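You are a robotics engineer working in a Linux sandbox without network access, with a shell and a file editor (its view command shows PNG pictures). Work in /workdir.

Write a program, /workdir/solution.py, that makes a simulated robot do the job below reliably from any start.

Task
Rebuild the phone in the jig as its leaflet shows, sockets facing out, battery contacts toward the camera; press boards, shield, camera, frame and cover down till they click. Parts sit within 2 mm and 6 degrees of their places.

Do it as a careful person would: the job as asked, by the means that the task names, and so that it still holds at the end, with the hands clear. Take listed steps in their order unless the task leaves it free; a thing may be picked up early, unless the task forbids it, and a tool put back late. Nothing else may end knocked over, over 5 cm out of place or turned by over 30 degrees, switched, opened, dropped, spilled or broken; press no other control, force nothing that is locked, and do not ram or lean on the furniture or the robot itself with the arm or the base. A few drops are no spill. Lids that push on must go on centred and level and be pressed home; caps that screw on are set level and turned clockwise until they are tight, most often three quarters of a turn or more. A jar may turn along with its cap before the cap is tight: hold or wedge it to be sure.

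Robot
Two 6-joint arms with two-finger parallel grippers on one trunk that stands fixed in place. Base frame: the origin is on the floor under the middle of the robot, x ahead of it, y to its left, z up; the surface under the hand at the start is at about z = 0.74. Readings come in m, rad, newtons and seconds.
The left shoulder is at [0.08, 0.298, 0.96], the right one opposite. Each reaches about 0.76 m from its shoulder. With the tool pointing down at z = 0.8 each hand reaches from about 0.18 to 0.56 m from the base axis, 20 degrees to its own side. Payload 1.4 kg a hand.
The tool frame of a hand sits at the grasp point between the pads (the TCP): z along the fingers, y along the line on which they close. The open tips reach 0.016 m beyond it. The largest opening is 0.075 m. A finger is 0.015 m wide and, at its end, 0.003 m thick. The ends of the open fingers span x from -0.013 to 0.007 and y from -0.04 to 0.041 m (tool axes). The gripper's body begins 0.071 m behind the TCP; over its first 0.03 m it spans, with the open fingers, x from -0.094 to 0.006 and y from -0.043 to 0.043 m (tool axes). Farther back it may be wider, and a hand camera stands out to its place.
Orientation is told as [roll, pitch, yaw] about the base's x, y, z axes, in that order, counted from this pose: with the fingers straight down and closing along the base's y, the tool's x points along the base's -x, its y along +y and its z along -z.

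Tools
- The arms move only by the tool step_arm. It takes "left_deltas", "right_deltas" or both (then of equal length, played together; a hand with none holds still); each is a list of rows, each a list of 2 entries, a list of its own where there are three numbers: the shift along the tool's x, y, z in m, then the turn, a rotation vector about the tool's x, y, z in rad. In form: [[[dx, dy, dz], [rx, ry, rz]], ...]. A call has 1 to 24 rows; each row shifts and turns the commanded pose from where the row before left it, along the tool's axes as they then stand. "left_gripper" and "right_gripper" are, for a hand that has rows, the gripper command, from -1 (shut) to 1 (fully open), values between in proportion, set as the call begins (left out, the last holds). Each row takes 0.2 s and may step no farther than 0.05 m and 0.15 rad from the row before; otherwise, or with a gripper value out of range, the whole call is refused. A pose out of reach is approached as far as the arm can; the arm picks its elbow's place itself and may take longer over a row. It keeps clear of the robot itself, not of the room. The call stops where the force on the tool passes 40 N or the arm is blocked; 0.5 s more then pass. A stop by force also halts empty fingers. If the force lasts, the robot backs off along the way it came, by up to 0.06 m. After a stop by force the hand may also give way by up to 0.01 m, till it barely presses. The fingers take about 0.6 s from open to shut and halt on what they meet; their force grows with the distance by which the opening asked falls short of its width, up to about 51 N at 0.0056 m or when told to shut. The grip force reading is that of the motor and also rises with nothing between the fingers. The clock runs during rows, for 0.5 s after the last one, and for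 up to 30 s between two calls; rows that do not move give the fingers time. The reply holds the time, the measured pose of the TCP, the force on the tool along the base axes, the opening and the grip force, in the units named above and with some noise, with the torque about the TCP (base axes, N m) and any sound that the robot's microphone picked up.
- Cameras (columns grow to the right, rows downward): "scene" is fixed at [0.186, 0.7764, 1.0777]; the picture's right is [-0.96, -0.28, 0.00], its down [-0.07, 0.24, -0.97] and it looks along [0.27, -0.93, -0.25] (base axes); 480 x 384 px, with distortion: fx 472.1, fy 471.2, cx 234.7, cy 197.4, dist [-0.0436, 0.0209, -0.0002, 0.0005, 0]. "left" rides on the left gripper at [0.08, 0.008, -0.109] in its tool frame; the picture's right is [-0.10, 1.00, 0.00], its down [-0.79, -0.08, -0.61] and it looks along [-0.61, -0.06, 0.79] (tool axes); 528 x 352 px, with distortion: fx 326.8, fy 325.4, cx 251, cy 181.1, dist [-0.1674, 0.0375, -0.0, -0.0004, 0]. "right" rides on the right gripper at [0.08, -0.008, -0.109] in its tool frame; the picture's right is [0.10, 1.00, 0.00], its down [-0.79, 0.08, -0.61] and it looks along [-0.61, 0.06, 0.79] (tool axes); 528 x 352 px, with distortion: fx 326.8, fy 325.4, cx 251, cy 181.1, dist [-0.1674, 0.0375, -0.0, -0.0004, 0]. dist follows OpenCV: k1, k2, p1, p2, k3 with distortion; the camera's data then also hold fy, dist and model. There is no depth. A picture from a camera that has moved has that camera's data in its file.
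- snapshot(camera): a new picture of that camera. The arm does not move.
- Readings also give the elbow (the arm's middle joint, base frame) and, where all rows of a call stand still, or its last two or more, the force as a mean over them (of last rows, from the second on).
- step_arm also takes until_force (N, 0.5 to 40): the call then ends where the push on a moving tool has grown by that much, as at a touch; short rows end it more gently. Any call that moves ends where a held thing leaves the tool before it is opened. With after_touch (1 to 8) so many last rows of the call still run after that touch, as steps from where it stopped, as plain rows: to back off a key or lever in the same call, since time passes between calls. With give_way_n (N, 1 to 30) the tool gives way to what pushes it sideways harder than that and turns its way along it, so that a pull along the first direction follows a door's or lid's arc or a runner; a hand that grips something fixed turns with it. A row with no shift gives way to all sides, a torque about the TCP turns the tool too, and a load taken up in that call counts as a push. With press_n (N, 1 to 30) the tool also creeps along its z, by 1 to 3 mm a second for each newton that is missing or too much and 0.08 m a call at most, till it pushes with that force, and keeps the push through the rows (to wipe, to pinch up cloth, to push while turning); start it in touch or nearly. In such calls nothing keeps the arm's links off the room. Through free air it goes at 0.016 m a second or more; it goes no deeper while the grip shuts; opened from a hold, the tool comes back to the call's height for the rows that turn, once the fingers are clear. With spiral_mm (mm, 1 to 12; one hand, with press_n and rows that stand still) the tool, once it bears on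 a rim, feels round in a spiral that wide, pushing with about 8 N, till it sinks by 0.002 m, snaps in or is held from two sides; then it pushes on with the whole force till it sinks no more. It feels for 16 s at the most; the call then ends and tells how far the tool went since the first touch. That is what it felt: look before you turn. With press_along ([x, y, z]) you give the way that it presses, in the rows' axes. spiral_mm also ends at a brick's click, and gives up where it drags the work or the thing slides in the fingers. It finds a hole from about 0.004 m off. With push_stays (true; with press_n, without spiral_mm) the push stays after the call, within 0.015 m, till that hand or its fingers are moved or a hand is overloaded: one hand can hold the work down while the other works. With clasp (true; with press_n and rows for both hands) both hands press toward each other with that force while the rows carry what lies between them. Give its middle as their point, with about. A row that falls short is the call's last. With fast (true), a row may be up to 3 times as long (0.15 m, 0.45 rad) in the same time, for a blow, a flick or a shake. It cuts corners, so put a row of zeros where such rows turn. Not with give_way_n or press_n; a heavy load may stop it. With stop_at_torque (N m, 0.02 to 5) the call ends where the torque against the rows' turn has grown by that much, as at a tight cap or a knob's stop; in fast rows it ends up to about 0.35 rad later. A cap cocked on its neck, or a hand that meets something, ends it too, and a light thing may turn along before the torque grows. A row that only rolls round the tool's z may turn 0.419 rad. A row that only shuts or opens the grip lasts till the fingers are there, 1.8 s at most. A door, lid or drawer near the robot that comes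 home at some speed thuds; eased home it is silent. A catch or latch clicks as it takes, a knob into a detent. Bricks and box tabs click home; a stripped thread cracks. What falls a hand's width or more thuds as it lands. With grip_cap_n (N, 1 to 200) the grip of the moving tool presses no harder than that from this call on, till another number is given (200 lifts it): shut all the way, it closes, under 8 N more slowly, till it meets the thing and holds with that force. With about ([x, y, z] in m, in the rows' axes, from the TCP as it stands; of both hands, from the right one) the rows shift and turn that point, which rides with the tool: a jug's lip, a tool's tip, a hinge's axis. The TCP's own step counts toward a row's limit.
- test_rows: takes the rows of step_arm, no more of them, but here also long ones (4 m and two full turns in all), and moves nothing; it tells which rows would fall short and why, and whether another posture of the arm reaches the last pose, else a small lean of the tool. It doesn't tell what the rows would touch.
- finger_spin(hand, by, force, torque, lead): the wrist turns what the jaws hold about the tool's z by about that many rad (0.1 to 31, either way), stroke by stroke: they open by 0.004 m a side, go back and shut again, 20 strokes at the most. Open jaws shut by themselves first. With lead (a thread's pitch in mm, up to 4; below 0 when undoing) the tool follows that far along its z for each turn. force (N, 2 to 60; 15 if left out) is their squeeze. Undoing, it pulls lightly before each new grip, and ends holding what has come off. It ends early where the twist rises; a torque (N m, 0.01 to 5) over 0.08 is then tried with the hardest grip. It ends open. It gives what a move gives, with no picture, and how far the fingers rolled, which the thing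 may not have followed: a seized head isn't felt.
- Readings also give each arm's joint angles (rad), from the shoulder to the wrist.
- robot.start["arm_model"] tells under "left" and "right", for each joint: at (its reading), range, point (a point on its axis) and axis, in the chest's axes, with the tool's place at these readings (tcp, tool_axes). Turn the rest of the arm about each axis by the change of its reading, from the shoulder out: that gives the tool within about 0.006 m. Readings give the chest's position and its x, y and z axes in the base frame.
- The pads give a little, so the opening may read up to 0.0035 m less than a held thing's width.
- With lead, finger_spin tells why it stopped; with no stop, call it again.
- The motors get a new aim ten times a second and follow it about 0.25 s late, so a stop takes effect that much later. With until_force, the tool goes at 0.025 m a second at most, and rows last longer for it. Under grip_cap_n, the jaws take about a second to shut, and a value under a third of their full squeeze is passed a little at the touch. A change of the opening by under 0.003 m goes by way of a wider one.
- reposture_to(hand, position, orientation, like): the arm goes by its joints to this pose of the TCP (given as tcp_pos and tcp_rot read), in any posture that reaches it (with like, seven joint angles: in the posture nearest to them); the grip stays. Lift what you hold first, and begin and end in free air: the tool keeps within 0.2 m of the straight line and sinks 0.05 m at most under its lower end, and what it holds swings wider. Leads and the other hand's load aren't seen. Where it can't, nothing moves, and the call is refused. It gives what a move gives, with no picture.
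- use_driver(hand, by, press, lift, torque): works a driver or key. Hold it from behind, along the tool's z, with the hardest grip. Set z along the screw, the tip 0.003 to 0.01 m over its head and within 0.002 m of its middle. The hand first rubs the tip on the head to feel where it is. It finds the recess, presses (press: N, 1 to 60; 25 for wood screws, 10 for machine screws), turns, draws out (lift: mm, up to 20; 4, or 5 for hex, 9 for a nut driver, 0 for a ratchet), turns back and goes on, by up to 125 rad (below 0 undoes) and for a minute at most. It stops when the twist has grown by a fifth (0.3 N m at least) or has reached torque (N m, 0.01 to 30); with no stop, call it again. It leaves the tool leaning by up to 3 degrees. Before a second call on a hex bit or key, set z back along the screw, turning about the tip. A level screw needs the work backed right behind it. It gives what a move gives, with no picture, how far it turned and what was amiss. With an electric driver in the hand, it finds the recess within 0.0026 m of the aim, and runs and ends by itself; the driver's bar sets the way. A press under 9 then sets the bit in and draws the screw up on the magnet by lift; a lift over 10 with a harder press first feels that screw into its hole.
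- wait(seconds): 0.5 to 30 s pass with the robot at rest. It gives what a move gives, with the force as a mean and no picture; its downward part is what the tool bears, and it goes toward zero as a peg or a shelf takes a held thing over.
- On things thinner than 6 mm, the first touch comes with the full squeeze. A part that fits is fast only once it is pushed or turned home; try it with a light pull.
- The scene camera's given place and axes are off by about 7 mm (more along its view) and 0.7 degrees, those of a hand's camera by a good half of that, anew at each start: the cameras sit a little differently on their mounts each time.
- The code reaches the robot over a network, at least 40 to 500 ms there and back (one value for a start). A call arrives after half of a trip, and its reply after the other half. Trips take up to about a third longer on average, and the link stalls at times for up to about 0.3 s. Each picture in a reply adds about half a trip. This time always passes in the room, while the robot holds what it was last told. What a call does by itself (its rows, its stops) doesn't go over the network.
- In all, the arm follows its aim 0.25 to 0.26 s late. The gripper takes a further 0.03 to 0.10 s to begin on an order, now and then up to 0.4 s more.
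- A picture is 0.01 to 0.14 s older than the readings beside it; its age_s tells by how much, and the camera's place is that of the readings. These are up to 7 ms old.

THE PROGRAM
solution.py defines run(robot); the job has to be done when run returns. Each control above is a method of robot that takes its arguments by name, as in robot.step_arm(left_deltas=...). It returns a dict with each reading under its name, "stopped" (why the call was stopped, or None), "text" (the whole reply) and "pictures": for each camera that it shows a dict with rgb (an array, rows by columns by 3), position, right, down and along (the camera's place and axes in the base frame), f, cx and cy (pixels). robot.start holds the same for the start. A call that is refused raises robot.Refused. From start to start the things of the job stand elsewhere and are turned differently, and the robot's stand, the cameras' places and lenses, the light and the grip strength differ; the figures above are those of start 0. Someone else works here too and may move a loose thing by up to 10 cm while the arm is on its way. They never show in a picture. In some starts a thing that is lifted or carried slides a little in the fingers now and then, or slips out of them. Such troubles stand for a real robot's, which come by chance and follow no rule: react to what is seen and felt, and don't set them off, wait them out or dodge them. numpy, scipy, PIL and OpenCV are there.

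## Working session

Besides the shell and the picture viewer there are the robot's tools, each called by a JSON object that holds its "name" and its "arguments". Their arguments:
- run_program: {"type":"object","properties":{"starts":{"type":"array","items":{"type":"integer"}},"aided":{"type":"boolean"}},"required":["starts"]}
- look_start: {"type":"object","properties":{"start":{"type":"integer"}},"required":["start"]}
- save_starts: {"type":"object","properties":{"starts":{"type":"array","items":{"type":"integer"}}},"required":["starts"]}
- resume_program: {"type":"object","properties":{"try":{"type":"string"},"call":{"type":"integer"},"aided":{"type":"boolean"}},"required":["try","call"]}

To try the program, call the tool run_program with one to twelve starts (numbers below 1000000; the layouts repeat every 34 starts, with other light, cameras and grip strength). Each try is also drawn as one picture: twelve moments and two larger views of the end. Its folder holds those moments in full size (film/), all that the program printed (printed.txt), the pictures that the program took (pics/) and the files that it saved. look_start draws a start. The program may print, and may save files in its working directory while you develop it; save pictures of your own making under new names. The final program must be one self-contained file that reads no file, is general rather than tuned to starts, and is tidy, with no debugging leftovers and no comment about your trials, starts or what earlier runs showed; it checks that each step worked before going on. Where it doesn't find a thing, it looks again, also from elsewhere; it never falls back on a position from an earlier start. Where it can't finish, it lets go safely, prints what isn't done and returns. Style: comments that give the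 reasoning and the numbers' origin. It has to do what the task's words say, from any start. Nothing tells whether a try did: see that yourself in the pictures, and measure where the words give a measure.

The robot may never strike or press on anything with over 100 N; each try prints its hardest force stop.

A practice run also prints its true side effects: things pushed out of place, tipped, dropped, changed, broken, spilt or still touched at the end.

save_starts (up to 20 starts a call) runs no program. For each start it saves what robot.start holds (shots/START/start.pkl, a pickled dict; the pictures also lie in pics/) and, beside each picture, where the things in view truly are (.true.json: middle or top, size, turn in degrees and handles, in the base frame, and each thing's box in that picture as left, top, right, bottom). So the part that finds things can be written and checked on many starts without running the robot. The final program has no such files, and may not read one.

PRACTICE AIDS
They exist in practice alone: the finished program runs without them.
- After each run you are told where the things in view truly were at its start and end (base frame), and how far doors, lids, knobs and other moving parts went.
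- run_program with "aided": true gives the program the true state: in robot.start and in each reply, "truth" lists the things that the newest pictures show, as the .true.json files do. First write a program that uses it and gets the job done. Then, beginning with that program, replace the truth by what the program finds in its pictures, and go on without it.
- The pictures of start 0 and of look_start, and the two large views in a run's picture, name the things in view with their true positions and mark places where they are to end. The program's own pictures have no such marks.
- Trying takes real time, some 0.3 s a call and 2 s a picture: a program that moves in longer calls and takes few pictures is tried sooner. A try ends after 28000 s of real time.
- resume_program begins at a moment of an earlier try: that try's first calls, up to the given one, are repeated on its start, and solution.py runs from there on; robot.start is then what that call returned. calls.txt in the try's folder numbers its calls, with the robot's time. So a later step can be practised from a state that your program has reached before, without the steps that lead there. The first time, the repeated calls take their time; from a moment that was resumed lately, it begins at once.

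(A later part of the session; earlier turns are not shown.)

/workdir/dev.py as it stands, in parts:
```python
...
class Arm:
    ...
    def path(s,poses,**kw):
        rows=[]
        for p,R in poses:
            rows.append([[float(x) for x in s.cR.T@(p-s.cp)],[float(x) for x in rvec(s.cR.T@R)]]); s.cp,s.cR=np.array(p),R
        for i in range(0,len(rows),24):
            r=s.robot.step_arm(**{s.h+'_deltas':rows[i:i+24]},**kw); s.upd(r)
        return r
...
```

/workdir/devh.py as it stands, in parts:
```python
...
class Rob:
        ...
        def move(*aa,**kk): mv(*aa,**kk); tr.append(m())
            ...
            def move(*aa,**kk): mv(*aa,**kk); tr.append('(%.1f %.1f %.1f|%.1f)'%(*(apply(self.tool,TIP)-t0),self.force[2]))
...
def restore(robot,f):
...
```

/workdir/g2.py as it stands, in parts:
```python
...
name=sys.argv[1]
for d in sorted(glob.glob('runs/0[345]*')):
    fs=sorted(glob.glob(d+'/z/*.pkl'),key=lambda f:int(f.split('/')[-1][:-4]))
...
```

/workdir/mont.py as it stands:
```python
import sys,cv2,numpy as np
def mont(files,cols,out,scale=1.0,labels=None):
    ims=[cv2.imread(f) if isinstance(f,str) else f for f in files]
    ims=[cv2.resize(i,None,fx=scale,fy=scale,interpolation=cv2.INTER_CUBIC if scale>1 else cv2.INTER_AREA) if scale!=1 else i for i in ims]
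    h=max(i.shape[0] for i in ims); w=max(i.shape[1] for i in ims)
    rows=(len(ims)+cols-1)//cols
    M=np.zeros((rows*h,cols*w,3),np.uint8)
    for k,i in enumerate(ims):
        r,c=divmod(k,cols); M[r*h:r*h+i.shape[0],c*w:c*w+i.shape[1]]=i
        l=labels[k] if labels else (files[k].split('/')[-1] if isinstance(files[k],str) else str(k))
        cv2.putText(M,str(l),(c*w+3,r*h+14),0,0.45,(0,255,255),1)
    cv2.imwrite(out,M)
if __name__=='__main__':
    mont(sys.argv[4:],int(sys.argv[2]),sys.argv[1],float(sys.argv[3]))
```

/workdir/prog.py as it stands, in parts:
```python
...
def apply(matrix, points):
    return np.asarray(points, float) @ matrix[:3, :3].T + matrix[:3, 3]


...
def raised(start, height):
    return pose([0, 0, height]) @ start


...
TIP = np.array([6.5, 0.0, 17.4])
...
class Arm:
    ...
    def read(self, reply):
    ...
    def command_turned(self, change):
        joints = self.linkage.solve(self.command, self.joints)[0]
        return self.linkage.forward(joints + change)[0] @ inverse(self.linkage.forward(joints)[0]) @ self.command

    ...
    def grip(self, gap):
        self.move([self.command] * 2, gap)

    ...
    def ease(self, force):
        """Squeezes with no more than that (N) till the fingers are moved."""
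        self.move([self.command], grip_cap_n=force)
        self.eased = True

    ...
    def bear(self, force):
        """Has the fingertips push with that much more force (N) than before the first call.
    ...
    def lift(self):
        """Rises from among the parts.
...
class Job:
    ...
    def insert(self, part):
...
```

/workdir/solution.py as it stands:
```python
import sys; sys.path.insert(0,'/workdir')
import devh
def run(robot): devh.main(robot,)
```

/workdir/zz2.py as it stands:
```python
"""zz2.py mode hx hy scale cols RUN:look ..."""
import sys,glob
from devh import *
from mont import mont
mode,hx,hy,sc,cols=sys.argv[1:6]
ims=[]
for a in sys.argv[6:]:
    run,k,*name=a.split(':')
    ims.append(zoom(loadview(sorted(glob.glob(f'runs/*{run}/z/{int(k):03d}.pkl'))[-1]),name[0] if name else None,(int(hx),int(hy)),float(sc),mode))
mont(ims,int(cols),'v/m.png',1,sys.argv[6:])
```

```bash
cd /workdir; for s in 101 104 105 123; do echo "#### $s"; awk '/===== shield/{f=1} /===== buzzer/{f=0} f' runs/060_start$s*/printed.txt | grep -v '^$\|^ look\|^  creep\|^  weigh\|^ gain\|^\.ck' | cut -c1-260 | head -42; done
```

```text
#### 101
===== shield
pick[60] shield left 0 35
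  lift[84] F1.7 (0.2 -0.4 1.4|-2.2) (1.0 -0.9 4.2|-1.3) (4.5 -3.1 13.9|-2.2) (2.6 -1.8 29.7|-1.8)
picked[84] tip [-0.  -1.9  0.4] rot [ 0.2 -1.6  2. ] 19.7
.look[86]  edge [-1.6  1.4 51.9 -0.1 -0.5 -0.6] F [-6.8  7.  -0.8] tips [ 0.  -2.   0.4] 19.7
.look[89]  edge [-0.6 -0.4  8.6  0.2  0.2  0.3] F [-7.   4.9  1.5] tips [-0.  -2.   0.5] 19.7
.look[93]  edge [0.7 0.7 4.8 0.6 0.2 0.3] F [-1.6  1.9  1. ] tips [-0.  -2.1  0.5] 19.7
hover[93]  edge [0.7 0.7 4.8 0.6 0.2 0.3] F [-1.6  1.9  1. ] tips [-0.  -2.1  0.5] 19.7
.look[99]  edge [ 0.2 -0.   1.3  1.   0.7  0.3] F [-3.5  1.5  2.4] tips [-0.1 -2.1  0.5] 19.7
  steer[99] (0.7 0.7 4.8|-1.9 -1.6 1.0) (0.3 0.3 3.2|0.5 1.2 0.2) (0.1 0.2 2.7|-2.6 -2.9 0.9) (0.3 0.4 2.6|0.1 0.7 1.1) (0.2 0.3 2.3|1.0 -0.1 0.5) (0.2 -0.3 1.0|-1.4 -3.5 2.4)
rubbed[99]  edge [ 0.2 -0.   1.3  1.   0.7  0.3] F [-3.5  1.5  2.4] tips [-0.1 -2.1  0.5] 19.7
   [100] t=169.2  ['heard: snap']
.push[100] [0 0] 1.5 edge [ 0.2  0.1 -0.4  1.   0.7  0.3] F [-2.8  1.1  3.5] tips [-0.1 -2.1  0.5] 19.7
   [101] t=171.3  ['heard: pop']
  relax[102] F3.5 (2.0 -1.2 2.9|1.3) (1.9 -1.3 3.1|-0.1)
  lift[105] F-1.2 (4.3 -3.0 10.8|-0.8) (8.3 -6.8 33.4|-3.5)
INSPECT[109] shield [-0.1  0.2  1.1  0.7 -0.7  4.7] sd [0.2 0.2 0.2 0.5 0.5 0.7] True 1
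   TRUTH[109] shield xy [-1.   0.4] yaw 5.0 tilt 0 [0.771, 0.774] chassis [0.523, -0.052, 0.767] -90.0
The shield has clicked in 1.2 mm and 4.7 degrees off its place.
INSPECT[113] logic board [-0.2  0.4  0.1 -0.5 -0.  -0.5] sd [0.2 0.2 0.1 0.2 0.2 0.3] True 1
   TRUTH[113] logic board xy [-0.   0.2] yaw 0.0 tilt 0 [0.768, 0.772] chassis [0.523, -0.052, 0.767] -90.0
INSPECT[117] shield [-0.1  0.2  1.1  0.7 -0.5  4.9] sd [0.2 0.2 0.1 0.5 0.5 0.7] True 1
   TRUTH[117] shield xy [-1.   0.4] yaw 5.0 tilt 0 [0.771, 0.774] chassis [0.523, -0.052, 0.767] -90.0
The shield has popped out.
===== shield
NUDGE[117]
TOUCH[117] shield
 sight[120] right jig True (array([532., -64., 764.]), -91.2)
Traceback (most recent call last):
  File "/workdir/devh.py", line 167, in main
    if m: J.install(m[0])
          ~~~~~~~~~^^^^^^
  File "/workdir/devh.py", line 106, in g
    r=f(self,*a,**k)
  File "/workdir/prog.py", line 1856, in install
    self.nudge(part)
    ~~~~~~~~~~^^^^^^
  File "/workdir/devh.py", line 106, in g
    r=f(self,*a,**k)
  File "/workdir/prog.py", line 1764, in nudge
    steps = [(0, 2.5), (1.5, 2.5), (2.5, 3), (3, 3.5), (0, 4.5)] + [(0, 6)] * bool(part.press) + [(0, 9), (0, 12)] * part.lid
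                                                                                                 ~~~~~~~~~~~~~~~~~~^~~~~~~~~~
#### 104
===== shield
pick[54] shield left 0 25
no good hold of the shield
RECOVER[83] 28.6
   TRUTH[83] shield xy [-125.   -42.6] yaw -30.0 tilt 0 [0.752, 0.755] chassis [0.523, 0.048, 0.767] -90.0
  lift[86] F-0.2 (2.9 -0.8 5.6|-2.3) (5.7 -1.5 11.7|-4.4) (6.7 -2.1 31.4|-2.5)
pick[86] shield left 0 25
  lift[112] F-0.7 (3.8 -0.7 8.0|-2.4) (3.5 -0.6 25.3|-2.1)
picked[112] tip [-0.  -0.9  0.4] rot [-0.2  0.9 -1.9] 19.6
.look[114]  edge [-3.3  0.3 50.4  0.3 -1.  -0.2] F [-9.   5.8 -0.6] tips [-0.  -1.   0.5] 19.6
.look[118]  edge [ 0.8  0.4 10.9  0.2 -0.2  0.2] F [-1.3  1.2  1.7] tips [-0.1 -1.   0.5] 19.6
.look[121]  edge [-0.1 -0.   2.8 -0.1  0.1 -0.3] F [-3.4  2.2  0.8] tips [-0.1 -1.   0.4] 19.6
hover[121]  edge [-0.1 -0.   2.8 -0.1  0.1 -0.3] F [-3.4  2.2  0.8] tips [-0.1 -1.   0.4] 19.6
.look[125]  edge [ 0.5  0.3  0.8  0.1 -0.1 -0. ] F [ 1.1 -0.1  0.3] tips [-0.1 -1.   0.5] 19.6
  steer[125] (-0.1 -0.0 2.8|-2.0 -3.5 0.8) (0.1 0.1 2.6|-3.0 -5.6 -0.3) (0.1 0.1 2.3|-2.0 -1.9 -0.0) (0.6 0.1 0.9|0.0 1.1 0.3)
rubbed[125]  edge [ 0.5  0.3  0.8  0.1 -0.1 -0. ] F [ 1.1 -0.1  0.3] tips [-0.1 -1.   0.5] 19.6
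   [126] t=156.1  ['heard: snap']
.push[126] [0 0] 1.5 edge [ 0.5 -0.  -0.4 -0.  -0.1 -0. ] F [-0.7  1.2  0.7] tips [-0.1 -1.   0.5] 19.6
  lift[132] F1.6 (0.1 -0.4 0.6|1.0) (-0.2 -0.6 0.8|-0.7) (-0.1 -1.8 4.7|-1.7) (4.2 -4.2 19.6|-0.3) (1.5 -2.4 31.9|-1.8)
INSPECT[136] shield [-0.  -0.1  0.2  0.3  0.1 -1.2] sd [0.1 0.3 0.3 0.6 0.9 0.7] True 0
   TRUTH[136] shield xy [ 0.  -0.6] yaw -1.0 tilt 0 [0.77, 0.773] chassis [0.523, 0.048, 0.767] -90.0
The shield has clicked in 0.2 mm and 1.2 degrees off its place.
#### 105
===== shield
pick[59] shield left 0 50
  lift[81] F1.7 (0.1 -0.5 0.9|-2.0) (0.9 -0.8 2.4|-1.0) (4.4 -2.7 13.1|-0.5) (5.3 -2.6 33.0|-1.9)
picked[81] tip [-0.1 -1.9  0.8] rot [-0.8  0.1 -1.1] 20.0
.look[83]  edge [-2.7  2.2 51.   1.5 -1.6 -0.3] F [ 0.1  1.5 -0.1] tips [-0.1 -2.   0.9] 20.0
.look[87]  edge [-1.6 -0.6  9.8 -0.7  0.1  0.2] F [-3.7  4.   1. ] tips [-0.1 -2.1  0.8] 20.0
.look[97]  edge [ 0.6 -0.2  3.2 -0.3  0.1 -0.2] F [-0.6  0.9  0.5] tips [-0.2 -2.1  0.9] 20.0
hover[97]  edge [ 0.6 -0.2  3.2 -0.3  0.1 -0.2] F [-0.6  0.9  0.5] tips [-0.2 -2.1  0.9] 20.0
UNWIND[100] [-8.5  7.1  0.8] tau [-0.76  1.37  2.64  2.1   0.44 -0.33] -> [-1.5  1.1  1.2] moved [-3.7 14.3 -1.1]
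.look[103]  edge [-10.   -5.3   1.5  -0.7   1.2   3.2] F [-3.2  3.2  2.5] tips [-0.2 -2.2  0.9] 20.0
  steer[103] (0.6 -0.2 3.2|-0.9 -0.6 0.5) (1.1 -0.3 3.0|-0.6 0.2 0.3) (0.5 -0.2 2.6|-7.4 -8.2 0.8) (-13.7 -4.0 1.5|-1.2 -1.5 1.2) (-12.9 -6.0 1.4|-0.2 0.0 1.5) (-9.4 -4.4 0.6|-3.3 -3.1 2.5)
the shield does not go in
RECOVER[103] 20.0
   TRUTH[103] shield xy [-10.   -4.6] yaw 3.0 tilt 2 [0.771, 0.774] chassis [0.573, -0.052, 0.767] -90.0
  relax[104] F2.5 (3.1 -3.6 4.0|0.1)
  lift[107] F2.5 (3.1 -3.6 4.0|0.1) (6.8 -8.1 7.6|-2.0) (9.3 -10.1 18.2|-2.3) (10.8 -11.5 35.8|-2.0)
.look[109]  edge [-2.1 -1.9 31.7 -0.4  0.4  0.3] F [ 1.9 -1.8 -1.4] tips [-0.2 -2.2  0.8] 20.0
.look[113]  edge [ 1.5 -1.1 12.  -0.5 -0.6 -0.4] F [ 0.9 -0.5  0.4] tips [-0.3 -2.2  0.9] 20.0
.look[117]  edge [-0.1 -0.8  3.8 -0.7 -0.3 -0.5] F [-3.4  2.8  0.5] tips [-0.3 -2.3  0.9] 20.0
hover[117]  edge [-0.1 -0.8  3.8 -0.7 -0.3 -0.5] F [-3.4  2.8  0.5] tips [-0.3 -2.3  0.9] 20.0
.look[123]  edge [-0.   0.7  2.7 -0.5 -0.6 -0.4] F [-0.1  0.1  0.9] tips [-0.3 -2.3  0.9] 20.0
  steer[123] (-0.1 -0.8 3.8|-2.9 -3.3 0.5) (1.2 1.4 6.0|-1.1 -2.1 0.8) (0.8 1.8 6.1|-0.6 -1.7 1.8) (0.1 0.7 3.3|-3.4 -4.7 1.1) (0.1 0.6 3.6|-0.5 0.3 0.2) (-0.0 0.6 3.3|-0.1 -0.1 0.9)
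   [124] t=142.6  ['heard: snap']
  steer[124] (-0.0 0.7 2.7|-0.1 -0.1 0.9) (-0.5 0.2 0.4|2.0 1.4 1.4)
rubbed[124]  edge [-0.5  0.2  0.4 -0.5 -0.6 -0.3] F [ 1.5 -1.9  1.4] tips [-0.3 -2.3  0.9] 20.0
  relax[125] F1.4 (0.3 0.2 1.0|-0.8)
  lift[129] F0.3 (1.7 -0.9 3.8|-1.8) (4.3 -2.5 14.4|-1.0) (3.9 -2.3 30.8|-1.4)
INSPECT[133] shield [ 0.1  0.  -0.1  0.6 -0.2  0.7] sd [0.2 0.4 0.2 0.5 0.7 1.1] True 0
   TRUTH[133] shield xy [0.  0.4] yaw 0.0 tilt 0 [0.77, 0.773] chassis [0.573, -0.052, 0.767] -90.0
The shield has clicked in 0.1 mm and 1.0 degrees off its place.
#### 123
===== shield
pick[51] shield left 0 45
  lift[82] F0.1 (1.1 -0.1 3.2|-2.1) (4.0 -1.2 11.2|-1.4) (2.8 -0.5 28.1|-2.1)
picked[82] tip [ 0.  -0.5  0.3] rot [-0.  -0.7  0. ] 19.6
.look[84]  edge [-4.2  2.9 53.5  0.9  0.2  0.7] F [-7.2  4.4  0.2] tips [-0.1 -0.7  0.3] 19.6
.look[88]  edge [ 0.2 -1.4  9.2 -0.6  0.4 -0.6] F [ 3.2 -3.1  1.2] tips [-0.1 -0.7  0.4] 19.6
.look[99]  edge [-0.  -0.5  1.9 -0.5  0.3  0. ] F [ 2.8 -1.4 -0.9] tips [-0.1 -0.8  0.4] 19.6
hover[99]  edge [-0.  -0.5  1.9 -0.5  0.3  0. ] F [ 2.8 -1.4 -0.9] tips [-0.1 -0.8  0.4] 19.6
.look[101]  edge [-0.  -0.5  2.  -0.4  0.4  0. ] F [0.1 0.6 0. ] tips [-0.1 -0.9  0.4] 19.6
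  steer[101] (-0.0 -0.5 1.9|1.2 2.9 -0.9) (-0.0 -0.6 1.7|-0.6 0.1 0.0)
.look[107]  edge [-0.2 -0.5  1.8 -0.2  0.3  0.4] F [-0.9  0.5  1. ] tips [-0.1 -0.9  0.4] 19.6
  steer[107] (-0.0 -0.5 2.0|-0.6 0.1 0.0) (-0.6 0.3 2.2|0.3 1.0 -0.2) (-0.4 0.3 2.2|0.0 1.1 -0.8) (-0.2 0.2 2.2|1.3 0.2 0.4) (-0.1 -0.5 1.8|1.1 1.5 -0.7) (-0.2 -0.5 1.4|-0.4 -0.9 1.0)
rubbed[107]  edge [-0.2 -0.5  1.8 -0.2  0.3  0.4] F [-0.9  0.5  1. ] tips [-0.1 -0.9  0.4] 19.6
   [108] t=135.1  ['heard: snap']
.push[108] [0 0] 1.5 edge [-0.1 -0.9  0.2 -0.2  0.2  0.5] F [ 2.3 -1.2  0.6] tips [-0.1 -0.9  0.4] 19.6
   [109] t=136.3  ['heard: pop, pop']
  lift[113] F1.9 (-0.0 -0.1 1.9|-0.4) (0.3 -0.3 2.7|-1.1) (1.0 -0.8 10.0|-1.1) (-0.1 -0.2 26.0|-3.2)
INSPECT[117] shield [-0.5  0.4  0.9  0.6  0.1 -0.2] sd [0.2 0.2 0.1 0.4 0.5 0.7] True 2
   TRUTH[117] shield xy [-1.  -0.6] yaw 0.0 tilt 0 [0.771, 0.774] chassis [0.623, 0.048, 0.767] -90.0
The shield has clicked in 1.2 mm and 0.6 degrees off its place.
INSPECT[121] logic board [-0.1 -0.2  1.2  0.4  0.1  0.2] sd [0.2 0.3 0.2 0.2 0.2 0.3] True 2
   TRUTH[121] logic board xy [-1.1  0.2] yaw 0.0 tilt 0 [0.77, 0.774] chassis [0.623, 0.048, 0.767] -90.0
The logic board has popped out.
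===== logic board
SEARCH[121]
 sight[126] right jig True (array([627.,  28., 764.]), -94.3)
FOUND[135] [554.7 265.5 753.6  -0.9   1.8 -81.1]
   TRUTH[135] logic board xy [-1.1  0.2] yaw 0.0 tilt 0 [0.77, 0.774] chassis [0.623, 0.048, 0.767] -90.0
pick[135] logic board left 0 45
the logic board is not where it was
RECOVER[138] 19.900000000000002
   TRUTH[138] logic board xy [-1.1  0.2] yaw 0.0 tilt 0 [0.77, 0.774] chassis [0.623, 0.048, 0.767] -90.0
SEARCH[138]
FOUND[164] [554.7 265.5 753.6  -0.9   1.8 -81.1]
   TRUTH[164] logic board xy [-1.1  0.2] yaw 0.0 tilt 0 [0.77, 0.774] chassis [0.623, 0.048, 0.767] -90.0
SEARCH[164]
Traceback (most recent call last):
  File "/workdir/devh.py", line 167, in main
    if m: J.install(m[0])
          ~~~~~~~~~^^^^^^
  File "/workdir/devh.py", line 106, in g
    r=f(self,*a,**k)
```

```bash
cd /workdir; for s in 100 102 103 106 108 109 110; do echo "#### $s"; awk '/===== shield/{f=1} /===== buzzer/{f=0} f' runs/060_start$s*/printed.txt | grep -v '^$\|^ look\|^  creep\|^  weigh\|^ gain\|^\.ck' | grep -B3 -A5 'heard: snap' | cut -c1-230 | head -14; done
```

```text
#### 100
  steer[115] (0.0 0.1 3.2|-3.1 -7.8 0.6) (0.3 0.2 3.3|-1.7 -4.6 0.8) (0.4 0.5 3.6|-1.1 -3.7 0.5) (1.0 2.2 4.1|-0.7 -0.5 1.1) (-0.3 0.7 1.5|-1.2 -3.8 0.8)
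rubbed[115]  edge [-0.4  0.1  1.6  0.   0.4  0.6] F [-3.8  1.1  0.8] tips [-0.2 -0.5  0.3] 20.0
.push[116] [0 0] 1.5 edge [-0.4  0.1  0.7  0.   0.4  0.6] F [-2.7  1.1  1.7] tips [-0.2 -0.5  0.3] 20.0
   [117] t=157.7  ['heard: snap']
.push[117] [0 0] 3 edge [-0.2 -0.4 -0.3  0.   0.3  0.5] F [ 0.2 -0.2  3.6] tips [-0.2 -0.5  0.3] 20.0
   [118] t=159.5  ['heard: pop']
   [119] t=161.0  ['heard: snap']
  relax[119] F3.6 (1.0 -0.0 0.7|1.3) (1.5 -0.4 1.7|-0.4)
  lift[122] F-0.5 (2.3 -0.1 7.1|-1.7) (1.9 -0.2 23.6|-1.9)
INSPECT[126] shield [ 0.  -0.1  0.1  1.1 -0.4  1. ] sd [0.2 0.3 0.3 0.6 0.8 0.8] True 0
   TRUTH[126] shield xy [0.  0.4] yaw 1.0 tilt 0 [0.77, 0.773] chassis [0.573, 0.098, 0.767] -90.0
The shield has clicked in 0.2 mm and 1.6 degrees off its place.
#### 102
hover[78]  edge [-0.3 -0.8  2.9  0.   0.8  0.3] F [-2.7  2.3  0.1] tips [-0.3 -0.4  0.2] 19.8
.look[84]  edge [0.3 0.1 3.  0.6 0.8 0.4] F [-2.6  1.2  0.2] tips [-0.3 -0.4  0.2] 19.8
  steer[84] (-0.3 -0.8 2.9|-2.3 -2.7 0.1) (-0.2 -0.5 3.1|-3.1 -6.7 0.4) (0.2 -0.3 3.0|-2.6 -3.6 0.3) (0.2 -0.3 3.0|-0.9 -2.4 -0.0) (0.2 -0.3 2.7|-0.6 -2.6 1.0) (0.5 -0.3 2.5|-1.2 -2.6 0.2)
   [86] t=106.9  ['heard: snap']
  steer[86] (0.3 0.1 3.0|-1.2 -2.6 0.2) (0.5 0.5 2.1|0.2 1.5 1.2) (0.4 0.2 1.1|0.9 0.8 1.0)
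rubbed[86]  edge [0.4 0.2 1.1 0.6 0.8 0.4] F [ 0.8 -0.9  1. ] tips [-0.3 -0.4  0.2] 19.8
  relax[87] F1.0 (0.1 0.1 0.1|0.4)
  lift[91] F1.5 (1.3 -0.4 2.1|-0.9) (3.6 -1.6 8.8|-1.8) (4.9 -2.1 28.4|-1.3)
INSPECT[95] shield [-0.  -0.2  0.1 -0.1 -0.1  2.4] sd [0.2 0.2 0.3 0.6 0.7 0.6] True 0
#### 103
#### 106
#### 108
.look[76]  edge [-1.5 -1.1  9.5  0.1 -0.3 -0.2] F [-1.5  1.9  0.1] tips [ 0.  -2.   0.2] 19.8
.look[79]  edge [-0.9 -0.1  4.4  0.1 -0.5 -0.3] F [-3.8  1.6  0.8] tips [-0.  -2.1  0.2] 19.8
hover[79]  edge [-0.9 -0.1  4.4  0.1 -0.5 -0.3] F [-3.8  1.6  0.8] tips [-0.  -2.1  0.2] 19.8
   [83] t=106.3  ['heard: snap']
  steer[83] (-0.9 -0.1 4.4|-1.5 -3.8 0.8) (-0.4 0.6 2.7|-2.6 -5.7 -0.2) (-0.4 1.0 3.0|1.9 1.3 0.7) (0.1 0.6 2.6|-1.2 0.9 1.0) (0.1 0.4 0.6|2.9 5.6 1.7)
rubbed[83]  edge [ 0.1  0.4  0.6  0.2 -0.5  0. ] F [ 5.5 -3.   1.7] tips [-0.  -2.1  0.2] 19.8
   [84] t=107.6  ['heard: pop']
  relax[84] F1.7 (0.2 -0.5 1.5|-0.3)
  lift[88] F0.2 (0.9 -1.2 2.1|-1.4) (2.4 -2.5 7.5|-0.7) (4.7 -3.5 29.7|-1.8)
#### 109
.look[93]  edge [-0.2  0.   1.1 -0.1  0.3  0.2] F [-3.8  3.4  0.8] tips [-0.2 -0.5  0.8] 19.8
  steer[93] (-0.6 -0.2 2.5|-0.8 -1.5 -0.0) (-0.6 -0.2 2.3|-1.9 -1.8 0.5) (-0.2 -0.1 0.8|-3.4 -3.8 0.8)
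rubbed[93]  edge [-0.2  0.   1.1 -0.1  0.3  0.2] F [-3.8  3.4  0.8] tips [-0.2 -0.5  0.8] 19.8
   [94] t=110.2  ['heard: snap']
.push[94] [0 0] 1.5 edge [ 0.3  0.1  0.  -0.2  0.3  0.2] F [-3.   4.2  2.5] tips [-0.2 -0.5  0.8] 19.8
  relax[95] F2.5 (0.9 -0.4 0.9|0.4)
  lift[99] F0.0 (0.7 -0.7 1.7|-2.7) (3.6 -2.7 11.5|-1.4) (3.1 -2.7 28.8|-2.2)
INSPECT[103] shield [-0.1 -0.2  0.1 -0.3  0.1  1.7] sd [0.2 0.3 0.3 0.6 0.7 0.7] True 0
   TRUTH[103] shield xy [0.  0.4] yaw 2.0 tilt 0 [0.77, 0.773] chassis [0.523, -0.002, 0.767] -90.0
#### 110
.look[116]  edge [ 0.7  0.8  0.8  1.8 -0.4 -0. ] F [-1.6  0.7  2.1] tips [-0.2  0.6  1.4] 19.5
  steer[116] (0.5 -0.2 1.1|-2.5 -3.8 2.3) (0.6 -0.1 1.1|-4.0 -4.1 1.1) (0.9 0.3 1.3|-3.0 -2.6 0.5) (0.9 0.6 1.2|-0.5 -1.9 1.6) (0.9 0.7 1.1|0.3 0.4 2.4) (0.6 0.7 0.7|-0.6 -1.6 2.1)
rubbed[116]  edge [ 0.7  0.8  0.8  1.8 -0.4 -0. ] F [-1.6  0.7  2.1] tips [-0.2  0.6  1.4] 19.5
   [117] t=135.9  ['heard: snap']
.push[117] [0 0] 1.5 edge [ 0.2  0.4 -0.2  1.6 -0.1  0. ] F [-3.3  2.4  2.9] tips [-0.2  0.6  1.4] 19.5
  relax[118] F2.9 (0.9 -0.3 1.3|-1.3)
  lift[122] F0.8 (3.0 -2.5 3.3|-2.5) (4.1 -3.4 9.5|-0.5) (4.0 -3.2 28.1|-1.9)
INSPECT[126] shield [ 0.1  0.1  0.   1.2 -0.   0.5] sd [0.2 0.3 0.3 0.6 0.8 0.9] True 0
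   TRUTH[126] shield xy [0.  0.4] yaw 1.0 tilt 0 [0.77, 0.773] chassis [0.523, -0.052, 0.767] -90.0
```

```bash
cd /workdir; for d in runs/03[4-9]* runs/04[0-3]* runs/05[2-9]*; do awk '/===== shield/{f=1} /===== (buzzer|camera)/{f=0} f' $d/printed.txt | grep -v '^$\|^ look\|^  creep\|^  weigh\|^ gain\|^\.ck\|^  steer' | grep -B1 -A3 'heard: snap' | cut -c1-170 | head -5 | sed "s|^|$(basename $d) |"; done
```

```text
034_start35 rubbed[76]  edge [-0.2  0.2  0.9 -0.2  0.1 -0.3] F [1.1 0.5 0.4] tips [-0.1 -0.6  1.1] 19.8
034_start35    [77] t=83.9  ['heard: snap']
034_start35 .push[77] [0 0] 1.5 edge [-0.1  0.3 -0.6 -0.1  0.  -0.3] F [-0.2  1.3  1.6] tips [-0.1 -0.6  1.1] 19.8
034_start35 INSPECT[83] shield [-0.   0.   0.2  1.1 -0.6 -0.7] sd [0.2 0.3 0.3 0.6 0.7 0.7] True 0
034_start35    TRUTH[83] shield xy [ 0.  -0.6] yaw 0.0 tilt 0 [0.77, 0.773] chassis [0.523, -0.002, 0.767] -90.0
038_start47 rubbed[100]  edge [-0.3  0.4  1.2  1.  -0.3 -0.1] F [-2.3 -1.1  2. ] tips [-0.  -0.9  0.6] 19.8
038_start47    [101] t=126.5  ['heard: snap']
038_start47 .push[101] [0 0] 1.5 edge [-0.4 -0.2  0.3  0.8 -0.3 -0. ] F [-3.6 -1.4  3.2] tips [-0.  -0.9  0.6] 19.8
038_start47 INSPECT[107] shield [-0.4  0.1  0.2  1.5  0.6 -0.1] sd [0.2 0.4 0.3 0.7 0.9 0.9] True 0
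038_start47    TRUTH[107] shield xy [0.  0.4] yaw 0.0 tilt 0 [0.77, 0.773] chassis [0.573, -0.052, 0.767] -90.0
039_start3 rubbed[88]  edge [0.1 0.3 0.6 0.1 0.8 0.6] F [ 1.3 -2.9  0.8] tips [ 0.  -0.2  0.6] 19.3
039_start3    [89] t=107.5  ['heard: snap']
039_start3 .push[89] [0 0] 1.5 edge [ 0.   0.1 -0.5  0.   0.7  0.6] F [ 0.9 -1.3  1.7] tips [ 0.  -0.2  0.6] 19.3
039_start3    [90] t=108.7  ['heard: pop']
039_start3 INSPECT[95] shield [-0.1 -0.2 -0.1  0.  -0.2  1.4] sd [0.2 0.3 0.1 0.5 0.5 1.1] True 1
043_start38 rubbed[110]  edge [ 0.2 -0.   1.2 -2.   0.5  0.2] F [ 1.3 -0.3  1.6] tips [ 0.  -1.8  1.4] 19.5
043_start38    [111] t=148.1  ['heard: snap']
043_start38 .push[111] [0 0] 1.5 edge [-0.2  0.3 -0.2 -1.7  0.7  0.4] F [ 1.2 -0.3  3.2] tips [ 0.  -1.8  1.4] 19.5
043_start38    [112] t=149.3  ['heard: pop, pop']
043_start38 INSPECT[118] shield [-0.6 -0.5  1.   1.1  0.4  1.5] sd [0.2 0.2 0.2 0.5 0.6 0.6] True 2
043_start55 .look[151]  edge [0.3 0.5 1.1 0.2 0.1 0.7] F [-4.7  2.5  2.2] tips [-0.  -1.6  1.5] 19.7
043_start55    [153] t=236.6  ['heard: snap']
043_start55 rubbed[153]  edge [0.6 0.7 1.  0.1 0.1 0.5] F [ 0.5 -0.2  1.9] tips [-0.  -1.6  1.5] 19.7
043_start55 INSPECT[160] shield [ 0.2  0.1 -0.1  0.2 -0.   0.7] sd [0.2 0.3 0.2 0.5 0.6 1. ] True 0
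043_start55    TRUTH[160] shield xy [0.  0.4] yaw 1.0 tilt 0 [0.77, 0.773] chassis [0.623, 0.048, 0.767] -90.0
052_start38 .look[86]  edge [-0.3 -0.1  1.6 -2.9  1.3  1.5] F [ 0.2  0.6 -0.3] tips [-0.2 -1.4  1.5] 19.8
052_start38    [88] t=129.0  ['heard: snap']
052_start38 rubbed[88]  edge [ 0.2  0.4 -0.2 -3.   1.2  1.2] F [-4.7 -2.6  0.2] tips [-0.2 -1.4  1.5] 19.8
052_start38   lift[93] F1.7 (-0.2 -0.0 1.1|-0.3) (0.7 0.3 3.8|-3.7) (3.1 1.7 13.3|-2.1) (1.8 1.1 31.1|-1.1)
052_start38 INSPECT[97] shield [ 0.  -0.1  0.1  0.8  0.6  2.1] sd [0.2 0.3 0.3 0.6 0.7 0.7] True 0
055_start49 rubbed[80]  edge [ 0.3 -0.5  1.1  0.5  0.4  0.3] F [-4.8  1.9  0.7] tips [-0.1 -0.7  0.9] 19.8
055_start49    [81] t=95.9  ['heard: snap']
055_start49 .push[81] [0 0] 1.5 edge [ 0.4 -0.8 -0.2  0.4  0.3  0.2] F [-3.3  0.7  2.6] tips [-0.1 -0.7  0.9] 19.8
055_start49   relax[82] F2.6 (0.7 -0.1 0.8|-0.7)
055_start49   lift[86] F0.1 (2.2 -0.8 1.9|-1.4) (6.1 -1.9 11.9|-1.5) (5.7 -1.8 28.4|-1.7)
057_start79 .look[110]  edge [ 0.6  0.5  0.8  1.6  0.2 -0.1] F [-4.   3.   2.5] tips [-0.  -1.   1.8] 19.8
057_start79    [111] t=138.8  ['heard: snap']
057_start79 rubbed[111]  edge [ 0.2  0.2  0.5  1.6  0.3 -0.1] F [-1.6  0.7  1.6] tips [-0.  -1.   1.8] 19.8
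057_start79    [113] t=142.4  ['heard: pop']
057_start79   relax[113] F1.6 (-0.0 0.0 -0.0|3.1) (1.3 -0.2 2.3|-0.2)
057_start80 .look[108]  edge [ 0.3  1.6  0.3  1.8 -0.  -0.1] F [3.7 1.4 1.2] tips [-0.1 -2.4  0.7] 19.5
057_start80    [109] t=159.3  ['heard: snap']
057_start80 rubbed[109]  edge [ 0.8  1.5 -0.3  1.7  0.1 -0. ] F [-2.4 -2.9  0.5] tips [-0.1 -2.4  0.7] 19.5
057_start80   lift[114] F1.2 (-1.2 -0.1 1.2|-1.4) (-3.4 -1.1 5.1|-1.1) (-3.5 -0.1 10.6|-1.5) (-7.0 -1.9 27.9|-2.7)
057_start80 INSPECT[118] shield [-0.4  0.5 -0.4 -0.1  0.2 -0.2] sd [0.2 0.4 0.3 0.5 0.7 0.9] True 0
057_start82 rubbed[141]  edge [-0.1  0.9  0.4  0.6 -0.4 -0. ] F [ 2.  -1.5  1. ] tips [-0.2 -1.1  1.3] 19.8
057_start82    [142] t=164.1  ['heard: snap']
057_start82 .push[142] [0 0] 1.5 edge [-0.1  0.5 -1.3  0.5 -0.3 -0.2] F [-1.9  3.5  1.4] tips [-0.2 -1.1  1.3] 19.8
057_start82   relax[143] F1.4 (0.2 -0.2 0.8|0.5)
057_start82   lift[148] F0.7 (-0.1 -0.1 1.1|-2.0) (0.7 -1.2 6.2|-2.6) (2.8 -3.9 19.0|-1.7) (0.6 -1.9 31.7|-2.0)
```

```bash
cd /workdir; ls runs/060_start123/ runs/043_start38 runs/039_start3 | grep -v '^$' | tr '\n' ' '; sed -n 105,112p runs/060_start123/calls.txt | cut -c1-250; sed -n 109,114p runs/043_start38/calls.txt | cut -c1-250;  sed -n 87,92p runs/039_start3/calls.txt | cut -c1-250; python3 zz2.py pd 60 45 4 2 060_start123:101:shield 060_start123:107:shield 060_start123:115:shield 060_start123:117:shield
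```

```text
runs/039_start3: calls.txt ck_156.pkl ck_181.pkl ck_203.pkl ck_242.pkl ck_25.pkl ck_264.pkl ck_278.pkl ck_355.pkl ck_370.pkl ck_399.pkl ck_41.pkl ck_414.pkl ck_465.pkl ck_482.pkl ck_591.pkl ck_6.pkl ck_62.pkl ck_630.pkl ck_689.pkl ck_717.pkl film film.png pics printed.txt solution.py z runs/043_start38: calls.txt ck_160.pkl ck_19.pkl ck_227.pkl ck_307.pkl ck_334.pkl ck_361.pkl ck_374.pkl ck_38.pkl ck_556.pkl ck_589.pkl ck_6.pkl ck_601.pkl ck_628.pkl ck_649.pkl ck_65.pkl ck_705.pkl ck_720.pkl ck_788.pkl ck_827.pkl ck_857.pkl ck_869.pkl film film.png pics printed.txt solution.py z runs/060_start123/: calls.txt ck_121.pkl ck_21.pkl ck_3.pkl ck_51.pkl ck_82.pkl film film.png pics printed.txt solution.py z 105 131.7 s step_arm
106 132.6 s step_arm
107 132.9 s snapshot
108 135.1 s step_arm
109 136.3 s step_arm
110 137.2 s step_arm
111 138.2 s step_arm
112 139.1 s step_arm
109 146.0 s step_arm
110 146.2 s snapshot
111 148.1 s step_arm
112 149.3 s step_arm
113 150.6 s step_arm
114 152.0 s step_arm
87 105.5 s step_arm
88 105.6 s snapshot
89 107.5 s step_arm
90 108.7 s step_arm
91 110.1 s step_arm
92 112.2 s step_arm
```

View /workdir/v/m.png

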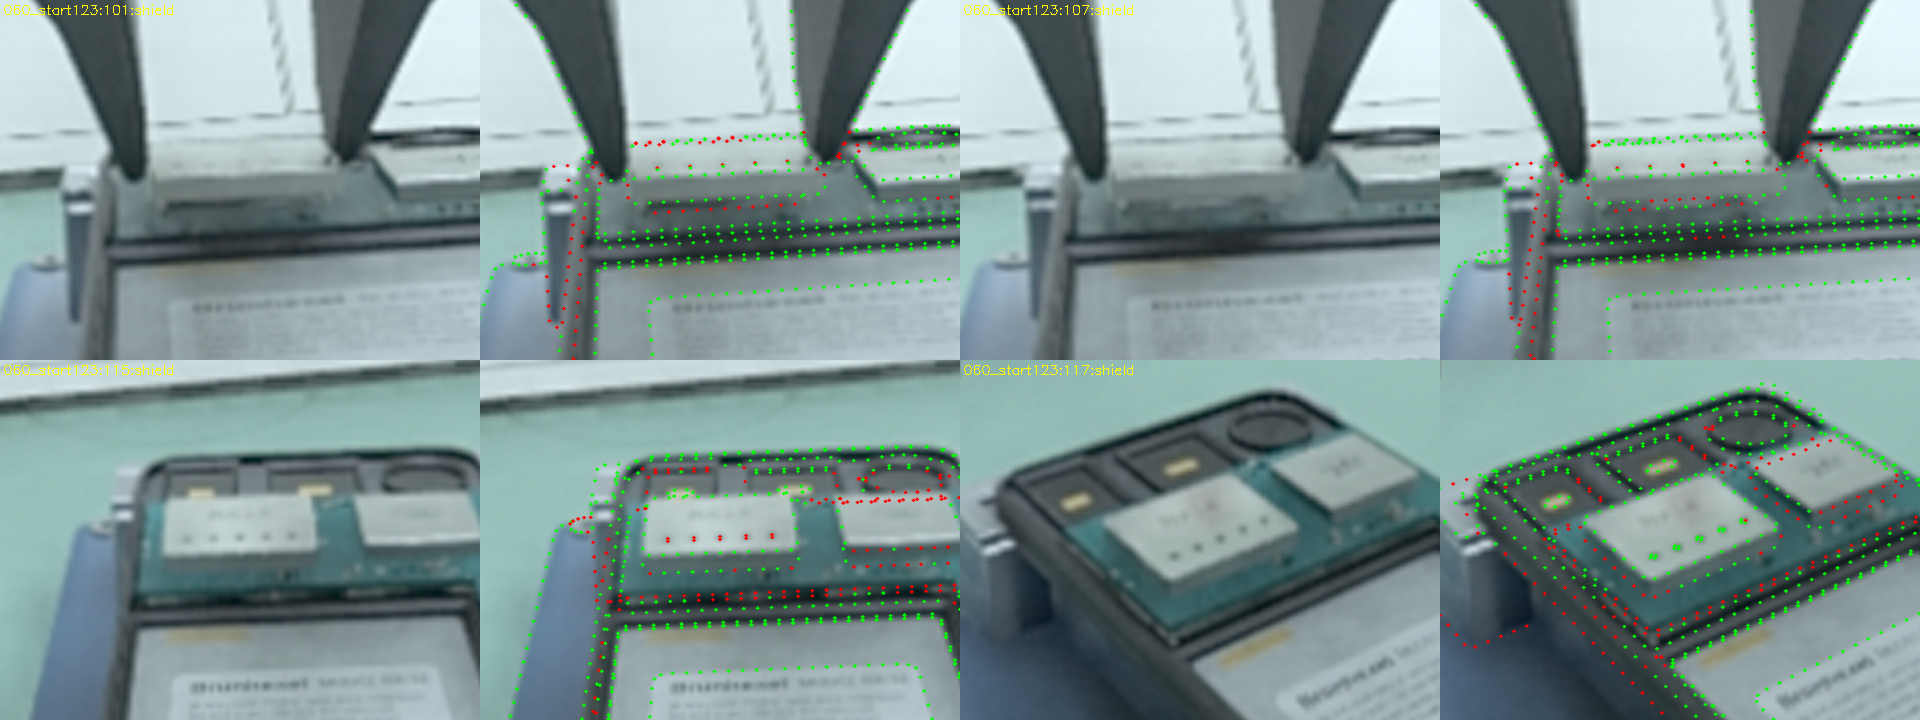

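```bash
cd /workdir; sed -i "s|runs/0\[345\]\*|runs/'+(sys.argv[2] if len(sys.argv)>2 else '0[3-9]')+'*|" g2.py; python3 g2.py shield 06; awk '/===== shield/{f=1} /===== buzzer/{f=0} f' runs/060_start104/printed.txt | head -22 | cut -c1-250
```

```text
060_start100 46 l 30 28.1 (-1.0 -0.2  0.8) 0.75 | 20.0 (-0.2 -0.5  0.3) 0.64 OK
060_start101 60 l 35 28.5 (-0.4 -0.8  1.0) 0.73 | 19.7 (-0.0 -1.9  0.4) 0.72 OK
060_start102 42 l 20 28.1 (-0.1  0.1  0.2) 0.63 | 19.8 (-0.3 -0.3  0.2) 0.62 OK
060_start103 40 l 30 28.1 (-0.8  0.0  0.6) 0.76 | 20.0 (-1.4 -0.3  0.6) 0.44 OK
060_start103 77 l 30 27.8 ( 0.2 -0.7  0.1) 0.66 | 20.0 (-0.2 -2.6  0.2) 0.54 OK
060_start104 54 l 25 28.1 ( 0.5  0.5  0.7) 0.77 | 19.6 (-0.1  2.6  2.1) 0.45 FAIL no good hold of the shield
060_start104 86 l 25 28.6 ( 0.2 -0.1  0.4) 0.74 | 19.6 (-0.0 -0.9  0.4) 0.66 OK
060_start105 59 l 50 27.8 ( 1.1 -1.6  0.8) 0.59 | 20.0 (-0.1 -1.9  0.8) 0.67 OK
060_start106 46 l 45 28.4 ( 1.3  0.9  0.3) 0.59 | 19.7 ( 0.3  0.8  0.3) 0.48 OK
060_start108 40 l 20 27.9 ( 0.5 -1.2  0.2) 0.72 | 19.8 ( 0.1 -2.0  0.2) 0.59 OK
060_start109 54 l 30 28.8 (-0.5  0.4  0.5) 0.74 | 19.8 (-0.2 -0.4  0.8) 0.70 OK
060_start110 68 l 40 28.1 (-0.7  1.9  1.1) 0.73 | 19.6 (-0.1  0.8  1.0) 0.65 OK
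060_start123 51 l 45 28.3 (-0.0  0.3  0.3) 0.75 | 19.6 ( 0.0 -0.5  0.3) 0.77 OK
===== shield
.ck 54 t=89.5 real=171
pick[54] shield left 0 25
 look[56] l 0.2s q0.81 d [-0.7  1.1 -1.4  0.1  0.3 -0.1] whi0.83 shi0.69 fin0.58
 gain shie 0.08
  creep[61] (-2.7 5.1 18.8) (-1.1 0.4 4.8) (0.1 -2.1 -1.4) (0.0 -2.2 -1.5) (-0.5 -1.7 -1.3) rot [ 0.1 -0.   0.1]
 look[62] l 0.2s q0.81 d [ 0.3  0.2  0.5 -0.1 -0.2  0. ] whi0.83 shi0.73 buz0.87 cam0.55 ear0.70 fin0.63
 gain shie -0.04
  creep[72] (-0.9 -1.5 6.3) (-0.9 -1.1 3.7) (-2.3 2.2 3.6) (-1.4 0.1 0.4) (-0.9 -0.3 -0.9) (-1.1 -0.6 -1.3) (-0.2 -0.3 -1.1) (-0.2 -0.4 -1.2) (-0.2 -0.4 -1.1) (0.2 -0.3 -1.1) (0.2 -0.3 -1.1) rot [ 0.6 -0.  -0.1]
 look[73] l 0.2s q0.78 d [-0.2  0.4 -0.4  0.  -0.1  0.1] whi0.84 shi0.73 buz0.80 cam0.50 ear0.89 fin0.63
 gain shie -0.05
  creep[79] (0.1 -0.6 -1.4) (0.2 -1.2 -1.5) (1.2 -3.1 -1.8) (1.0 -2.3 -1.2) (1.0 -1.2 -1.0) (1.0 -1.1 -0.9) (0.3 0.7 0.1) rot [ 0.7  0.1 -0.2]
 look[80] l 0.2s q0.80 d [-0.2  0.  -0.1 -0.   0.1  0. ] whi0.82 shi0.77 buz0.80 cam0.60 ear0.85 fin0.61
 gain shie -0.04
 look[82] l 0.2s q0.76 d [-0.1 -0.2 -0.5 -0.   0.  -0.1] whi0.81 shi0.45 buz0.86 cam0.56 fin0.71
no good hold of the shield
RECOVER[83] 28.6
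   TRUTH[83] shield xy [-125.   -42.6] yaw -30.0 tilt 0 [0.752, 0.755] chassis [0.523, 0.048, 0.767] -90.0
  lift[86] F-0.2 (2.9 -0.8 5.6|-2.3) (5.7 -1.5 11.7|-4.4) (6.7 -2.1 31.4|-2.5)
pick[86] shield left 0 25
 look[88] l 0.2s q0.81 d [ 0.2 -0.   0.4 -0.1 -0.  -0. ] whi0.82 shi0.69 fin0.58
 gain shie 0.05
```

```bash
cd /workdir; cat > x1.py <<'EOF'
import sys; sys.path.insert(0,'/workdir')
from devh import *
def go(robot,ck,variant):
    R,J=restore(robot,ck); arm=J.grasp.arm; arm.read(robot.start); arm.command=arm.tool
    t0=apply(arm.tool,TIP)
    def show(tag): print(tag,(apply(arm.tool,TIP)-t0).round(2),'gap',round(arm.gap,1),'F',arm.force,J.bench.sounds)
    show('start')
    for step in variant.split():
        k,v=step[0],float(step[1:] or 0)
        if k=='l': arm.grip(arm.gap+(v or 3.5))
        if k=='b': arm.load=np.array([0,0,-v]); arm.bear(np.zeros(3))
        if k=='e': arm.ease(v)
        if k=='s': arm.move([arm.command_turned([0,-v,0,0,0,0])])
        if k=='u': arm.move([raised(arm.command,v)])
        if k=='L': arm.pushing=False; arm.lift()
        show(step)
    print('\n'*3000)
EOF
cat > mx.sh <<'EOF'
#!/bin/sh
cd /workdir; printf "import sys; sys.path.insert(0,'/workdir')\nimport $1\ndef run(robot): $1.go(robot,$2)\n" > solution.py; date
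EOF
chmod +x mx.sh; ./mx.sh x1 "'/workdir/runs/060_start123/ck_82.pkl','l L'"
```

```text
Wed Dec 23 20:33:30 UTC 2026
```

{"name": "resume_program", "arguments": {"try": "060_start123", "call": 108, "aided": true}}

```text
start 123: the program ran to its end; ended at 142 s after 6 calls; force stops 0; side effects: none; picture: runs/061_start123/film.png
truly, at the start (base frame, m): blue earphone socket middle [0.498, 0.278, 0.756], turned -77.0 degrees; round gold buzzer motor middle [0.519, 0.185, 0.756], turned -77.0 degrees; black ringer speaker middle [0.47, 0.192, 0.756], turned -77.0 degrees; slim black battery middle [0.451, -0.143, 0.757], turned 22.0 degrees; teal logic board middle [0.553, 0.28, 0.756], turned -77.0 degrees; silver shield cover middle [0.586, 0.206, 0.753], turned -77.0 degrees; square camera module middle [0.509, 0.232, 0.758], turned -77.0 degrees; green port board middle [0.457, 0.255, 0.756], turned -77.0 degrees; white middle frame middle [0.53, -0.062, 0.755], turned -68.0 degrees; red back cover middle [0.562, -0.148, 0.755], turned -68.0 degrees; white parts board middle [0.524, 0.227, 0.747], turned -77.0 degrees; cracked display middle [0.553, 0.453, 0.756], turned -90.0 degrees; black spares board middle [0.553, 0.453, 0.747], turned -90.0 degrees; stripped grey chassis middle [0.623, 0.048, 0.767], turned -90.0 degrees; grey parts board middle [0.522, -0.115, 0.749], turned -68.0 degrees; red scrap tray middle [0.678, 0.438, 0.75], turned -90.0 degrees
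truly, at the end (base frame, m): blue earphone socket middle [0.498, 0.278, 0.756], turned -77.0 degrees; round gold buzzer motor middle [0.519, 0.185, 0.756], turned -77.0 degrees; black ringer speaker middle [0.47, 0.192, 0.756], turned -77.0 degrees; slim black battery middle [0.451, -0.143, 0.757], turned 22.0 degrees; teal logic board middle [0.632, 0.048, 0.772], turned -89.0 degrees; silver shield cover middle [0.646, 0.06, 0.772], turned -89.0 degrees; square camera module middle [0.509, 0.232, 0.758], turned -77.0 degrees; green port board middle [0.457, 0.255, 0.756], turned -77.0 degrees; white middle frame middle [0.53, -0.062, 0.755], turned -68.0 degrees; red back cover middle [0.562, -0.148, 0.755], turned -68.0 degrees; stripped grey chassis middle [0.623, 0.048, 0.767], turned -90.0 degrees; white parts board middle [0.524, 0.227, 0.747], turned -77.0 degrees; grey parts board middle [0.522, -0.115, 0.749], turned -68.0 degrees; phone rebuild leaflet middle [0.878, 0.05, 0.873], turned -82.0 degrees; red scrap tray middle [0.678, 0.438, 0.75], turned -90.0 degrees; cracked display middle [0.553, 0.453, 0.756], turned -90.0 degrees
```

```bash
cd /workdir; grep -v '^$' runs/061*/printed.txt; ./mx.sh x1 "'/workdir/runs/060_start123/ck_82.pkl','b1.5 l L'"
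```

```text
start [0. 0. 0.] gap 19.6 F [ 2.4 -1.4  0.8] ['snap']
   [83] t=136.5  ['heard: pop, pop']
l [-0.87  0.53 -0.84] gap 23.4 F [-2.2  1.4  0.9] ['snap', 'pop', 'pop']
   [85] t=138.4  ['heard: snap']
L [ 2.31 -1.48 35.57] gap 22.7 F [ 1.8 -0.9 -2.3] ['snap', 'pop', 'pop', 'snap']
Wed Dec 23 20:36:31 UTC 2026
```

{"name": "resume_program", "arguments": {"try": "060_start123", "call": 108, "aided": true}}

```text
start 123: the program ran to its end; ended at 141 s after 5 calls; force stops 0; side effects: none; picture: runs/062_start123/film.png
truly, at the start (base frame, m): blue earphone socket middle [0.498, 0.278, 0.756], turned -77.0 degrees; round gold buzzer motor middle [0.519, 0.185, 0.756], turned -77.0 degrees; black ringer speaker middle [0.47, 0.192, 0.756], turned -77.0 degrees; slim black battery middle [0.451, -0.143, 0.757], turned 22.0 degrees; teal logic board middle [0.553, 0.28, 0.756], turned -77.0 degrees; silver shield cover middle [0.586, 0.206, 0.753], turned -77.0 degrees; square camera module middle [0.509, 0.232, 0.758], turned -77.0 degrees; green port board middle [0.457, 0.255, 0.756], turned -77.0 degrees; white middle frame middle [0.53, -0.062, 0.755], turned -68.0 degrees; red back cover middle [0.562, -0.148, 0.755], turned -68.0 degrees; white parts board middle [0.524, 0.227, 0.747], turned -77.0 degrees; cracked display middle [0.553, 0.453, 0.756], turned -90.0 degrees; black spares board middle [0.553, 0.453, 0.747], turned -90.0 degrees; stripped grey chassis middle [0.623, 0.048, 0.767], turned -90.0 degrees; grey parts board middle [0.522, -0.115, 0.749], turned -68.0 degrees; red scrap tray middle [0.678, 0.438, 0.75], turned -90.0 degrees
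truly, at the end (base frame, m): blue earphone socket middle [0.498, 0.278, 0.756], turned -77.0 degrees; round gold buzzer motor middle [0.519, 0.185, 0.756], turned -77.0 degrees; black ringer speaker middle [0.47, 0.192, 0.756], turned -77.0 degrees; slim black battery middle [0.451, -0.143, 0.757], turned 22.0 degrees; teal logic board middle [0.632, 0.048, 0.77], turned -90.0 degrees; silver shield cover middle [0.646, 0.059, 0.771], turned -89.0 degrees; square camera module middle [0.509, 0.232, 0.758], turned -77.0 degrees; green port board middle [0.457, 0.255, 0.756], turned -77.0 degrees; white middle frame middle [0.53, -0.062, 0.755], turned -68.0 degrees; red back cover middle [0.562, -0.148, 0.755], turned -68.0 degrees; stripped grey chassis middle [0.623, 0.048, 0.767], turned -90.0 degrees; white parts board middle [0.524, 0.227, 0.747], turned -77.0 degrees; grey parts board middle [0.522, -0.115, 0.749], turned -68.0 degrees; phone rebuild leaflet middle [0.878, 0.05, 0.873], turned -82.0 degrees; red scrap tray middle [0.678, 0.438, 0.75], turned -90.0 degrees; cracked display middle [0.553, 0.453, 0.756], turned -90.0 degrees
```

```bash
cd /workdir; grep -v '^$' runs/062*/printed.txt; ./mx.sh x1 "'/workdir/runs/060_start123/ck_82.pkl','e1 s0.015 s0.015 s0.01 l L'"
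```

```text
start [0. 0. 0.] gap 19.6 F [ 2.4 -1.4  0.8] ['snap']
b1.5 [0.33 0.01 0.52] gap 19.6 F [-3.   1.6 -0.4] ['snap']
l [0.58 0.18 0.62] gap 22.7 F [-5.6  3.1 -0.9] ['snap']
L [ 5.04 -2.31 29.04] gap 22.7 F [-1.  -0.3 -2.4] ['snap']
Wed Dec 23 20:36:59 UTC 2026
```

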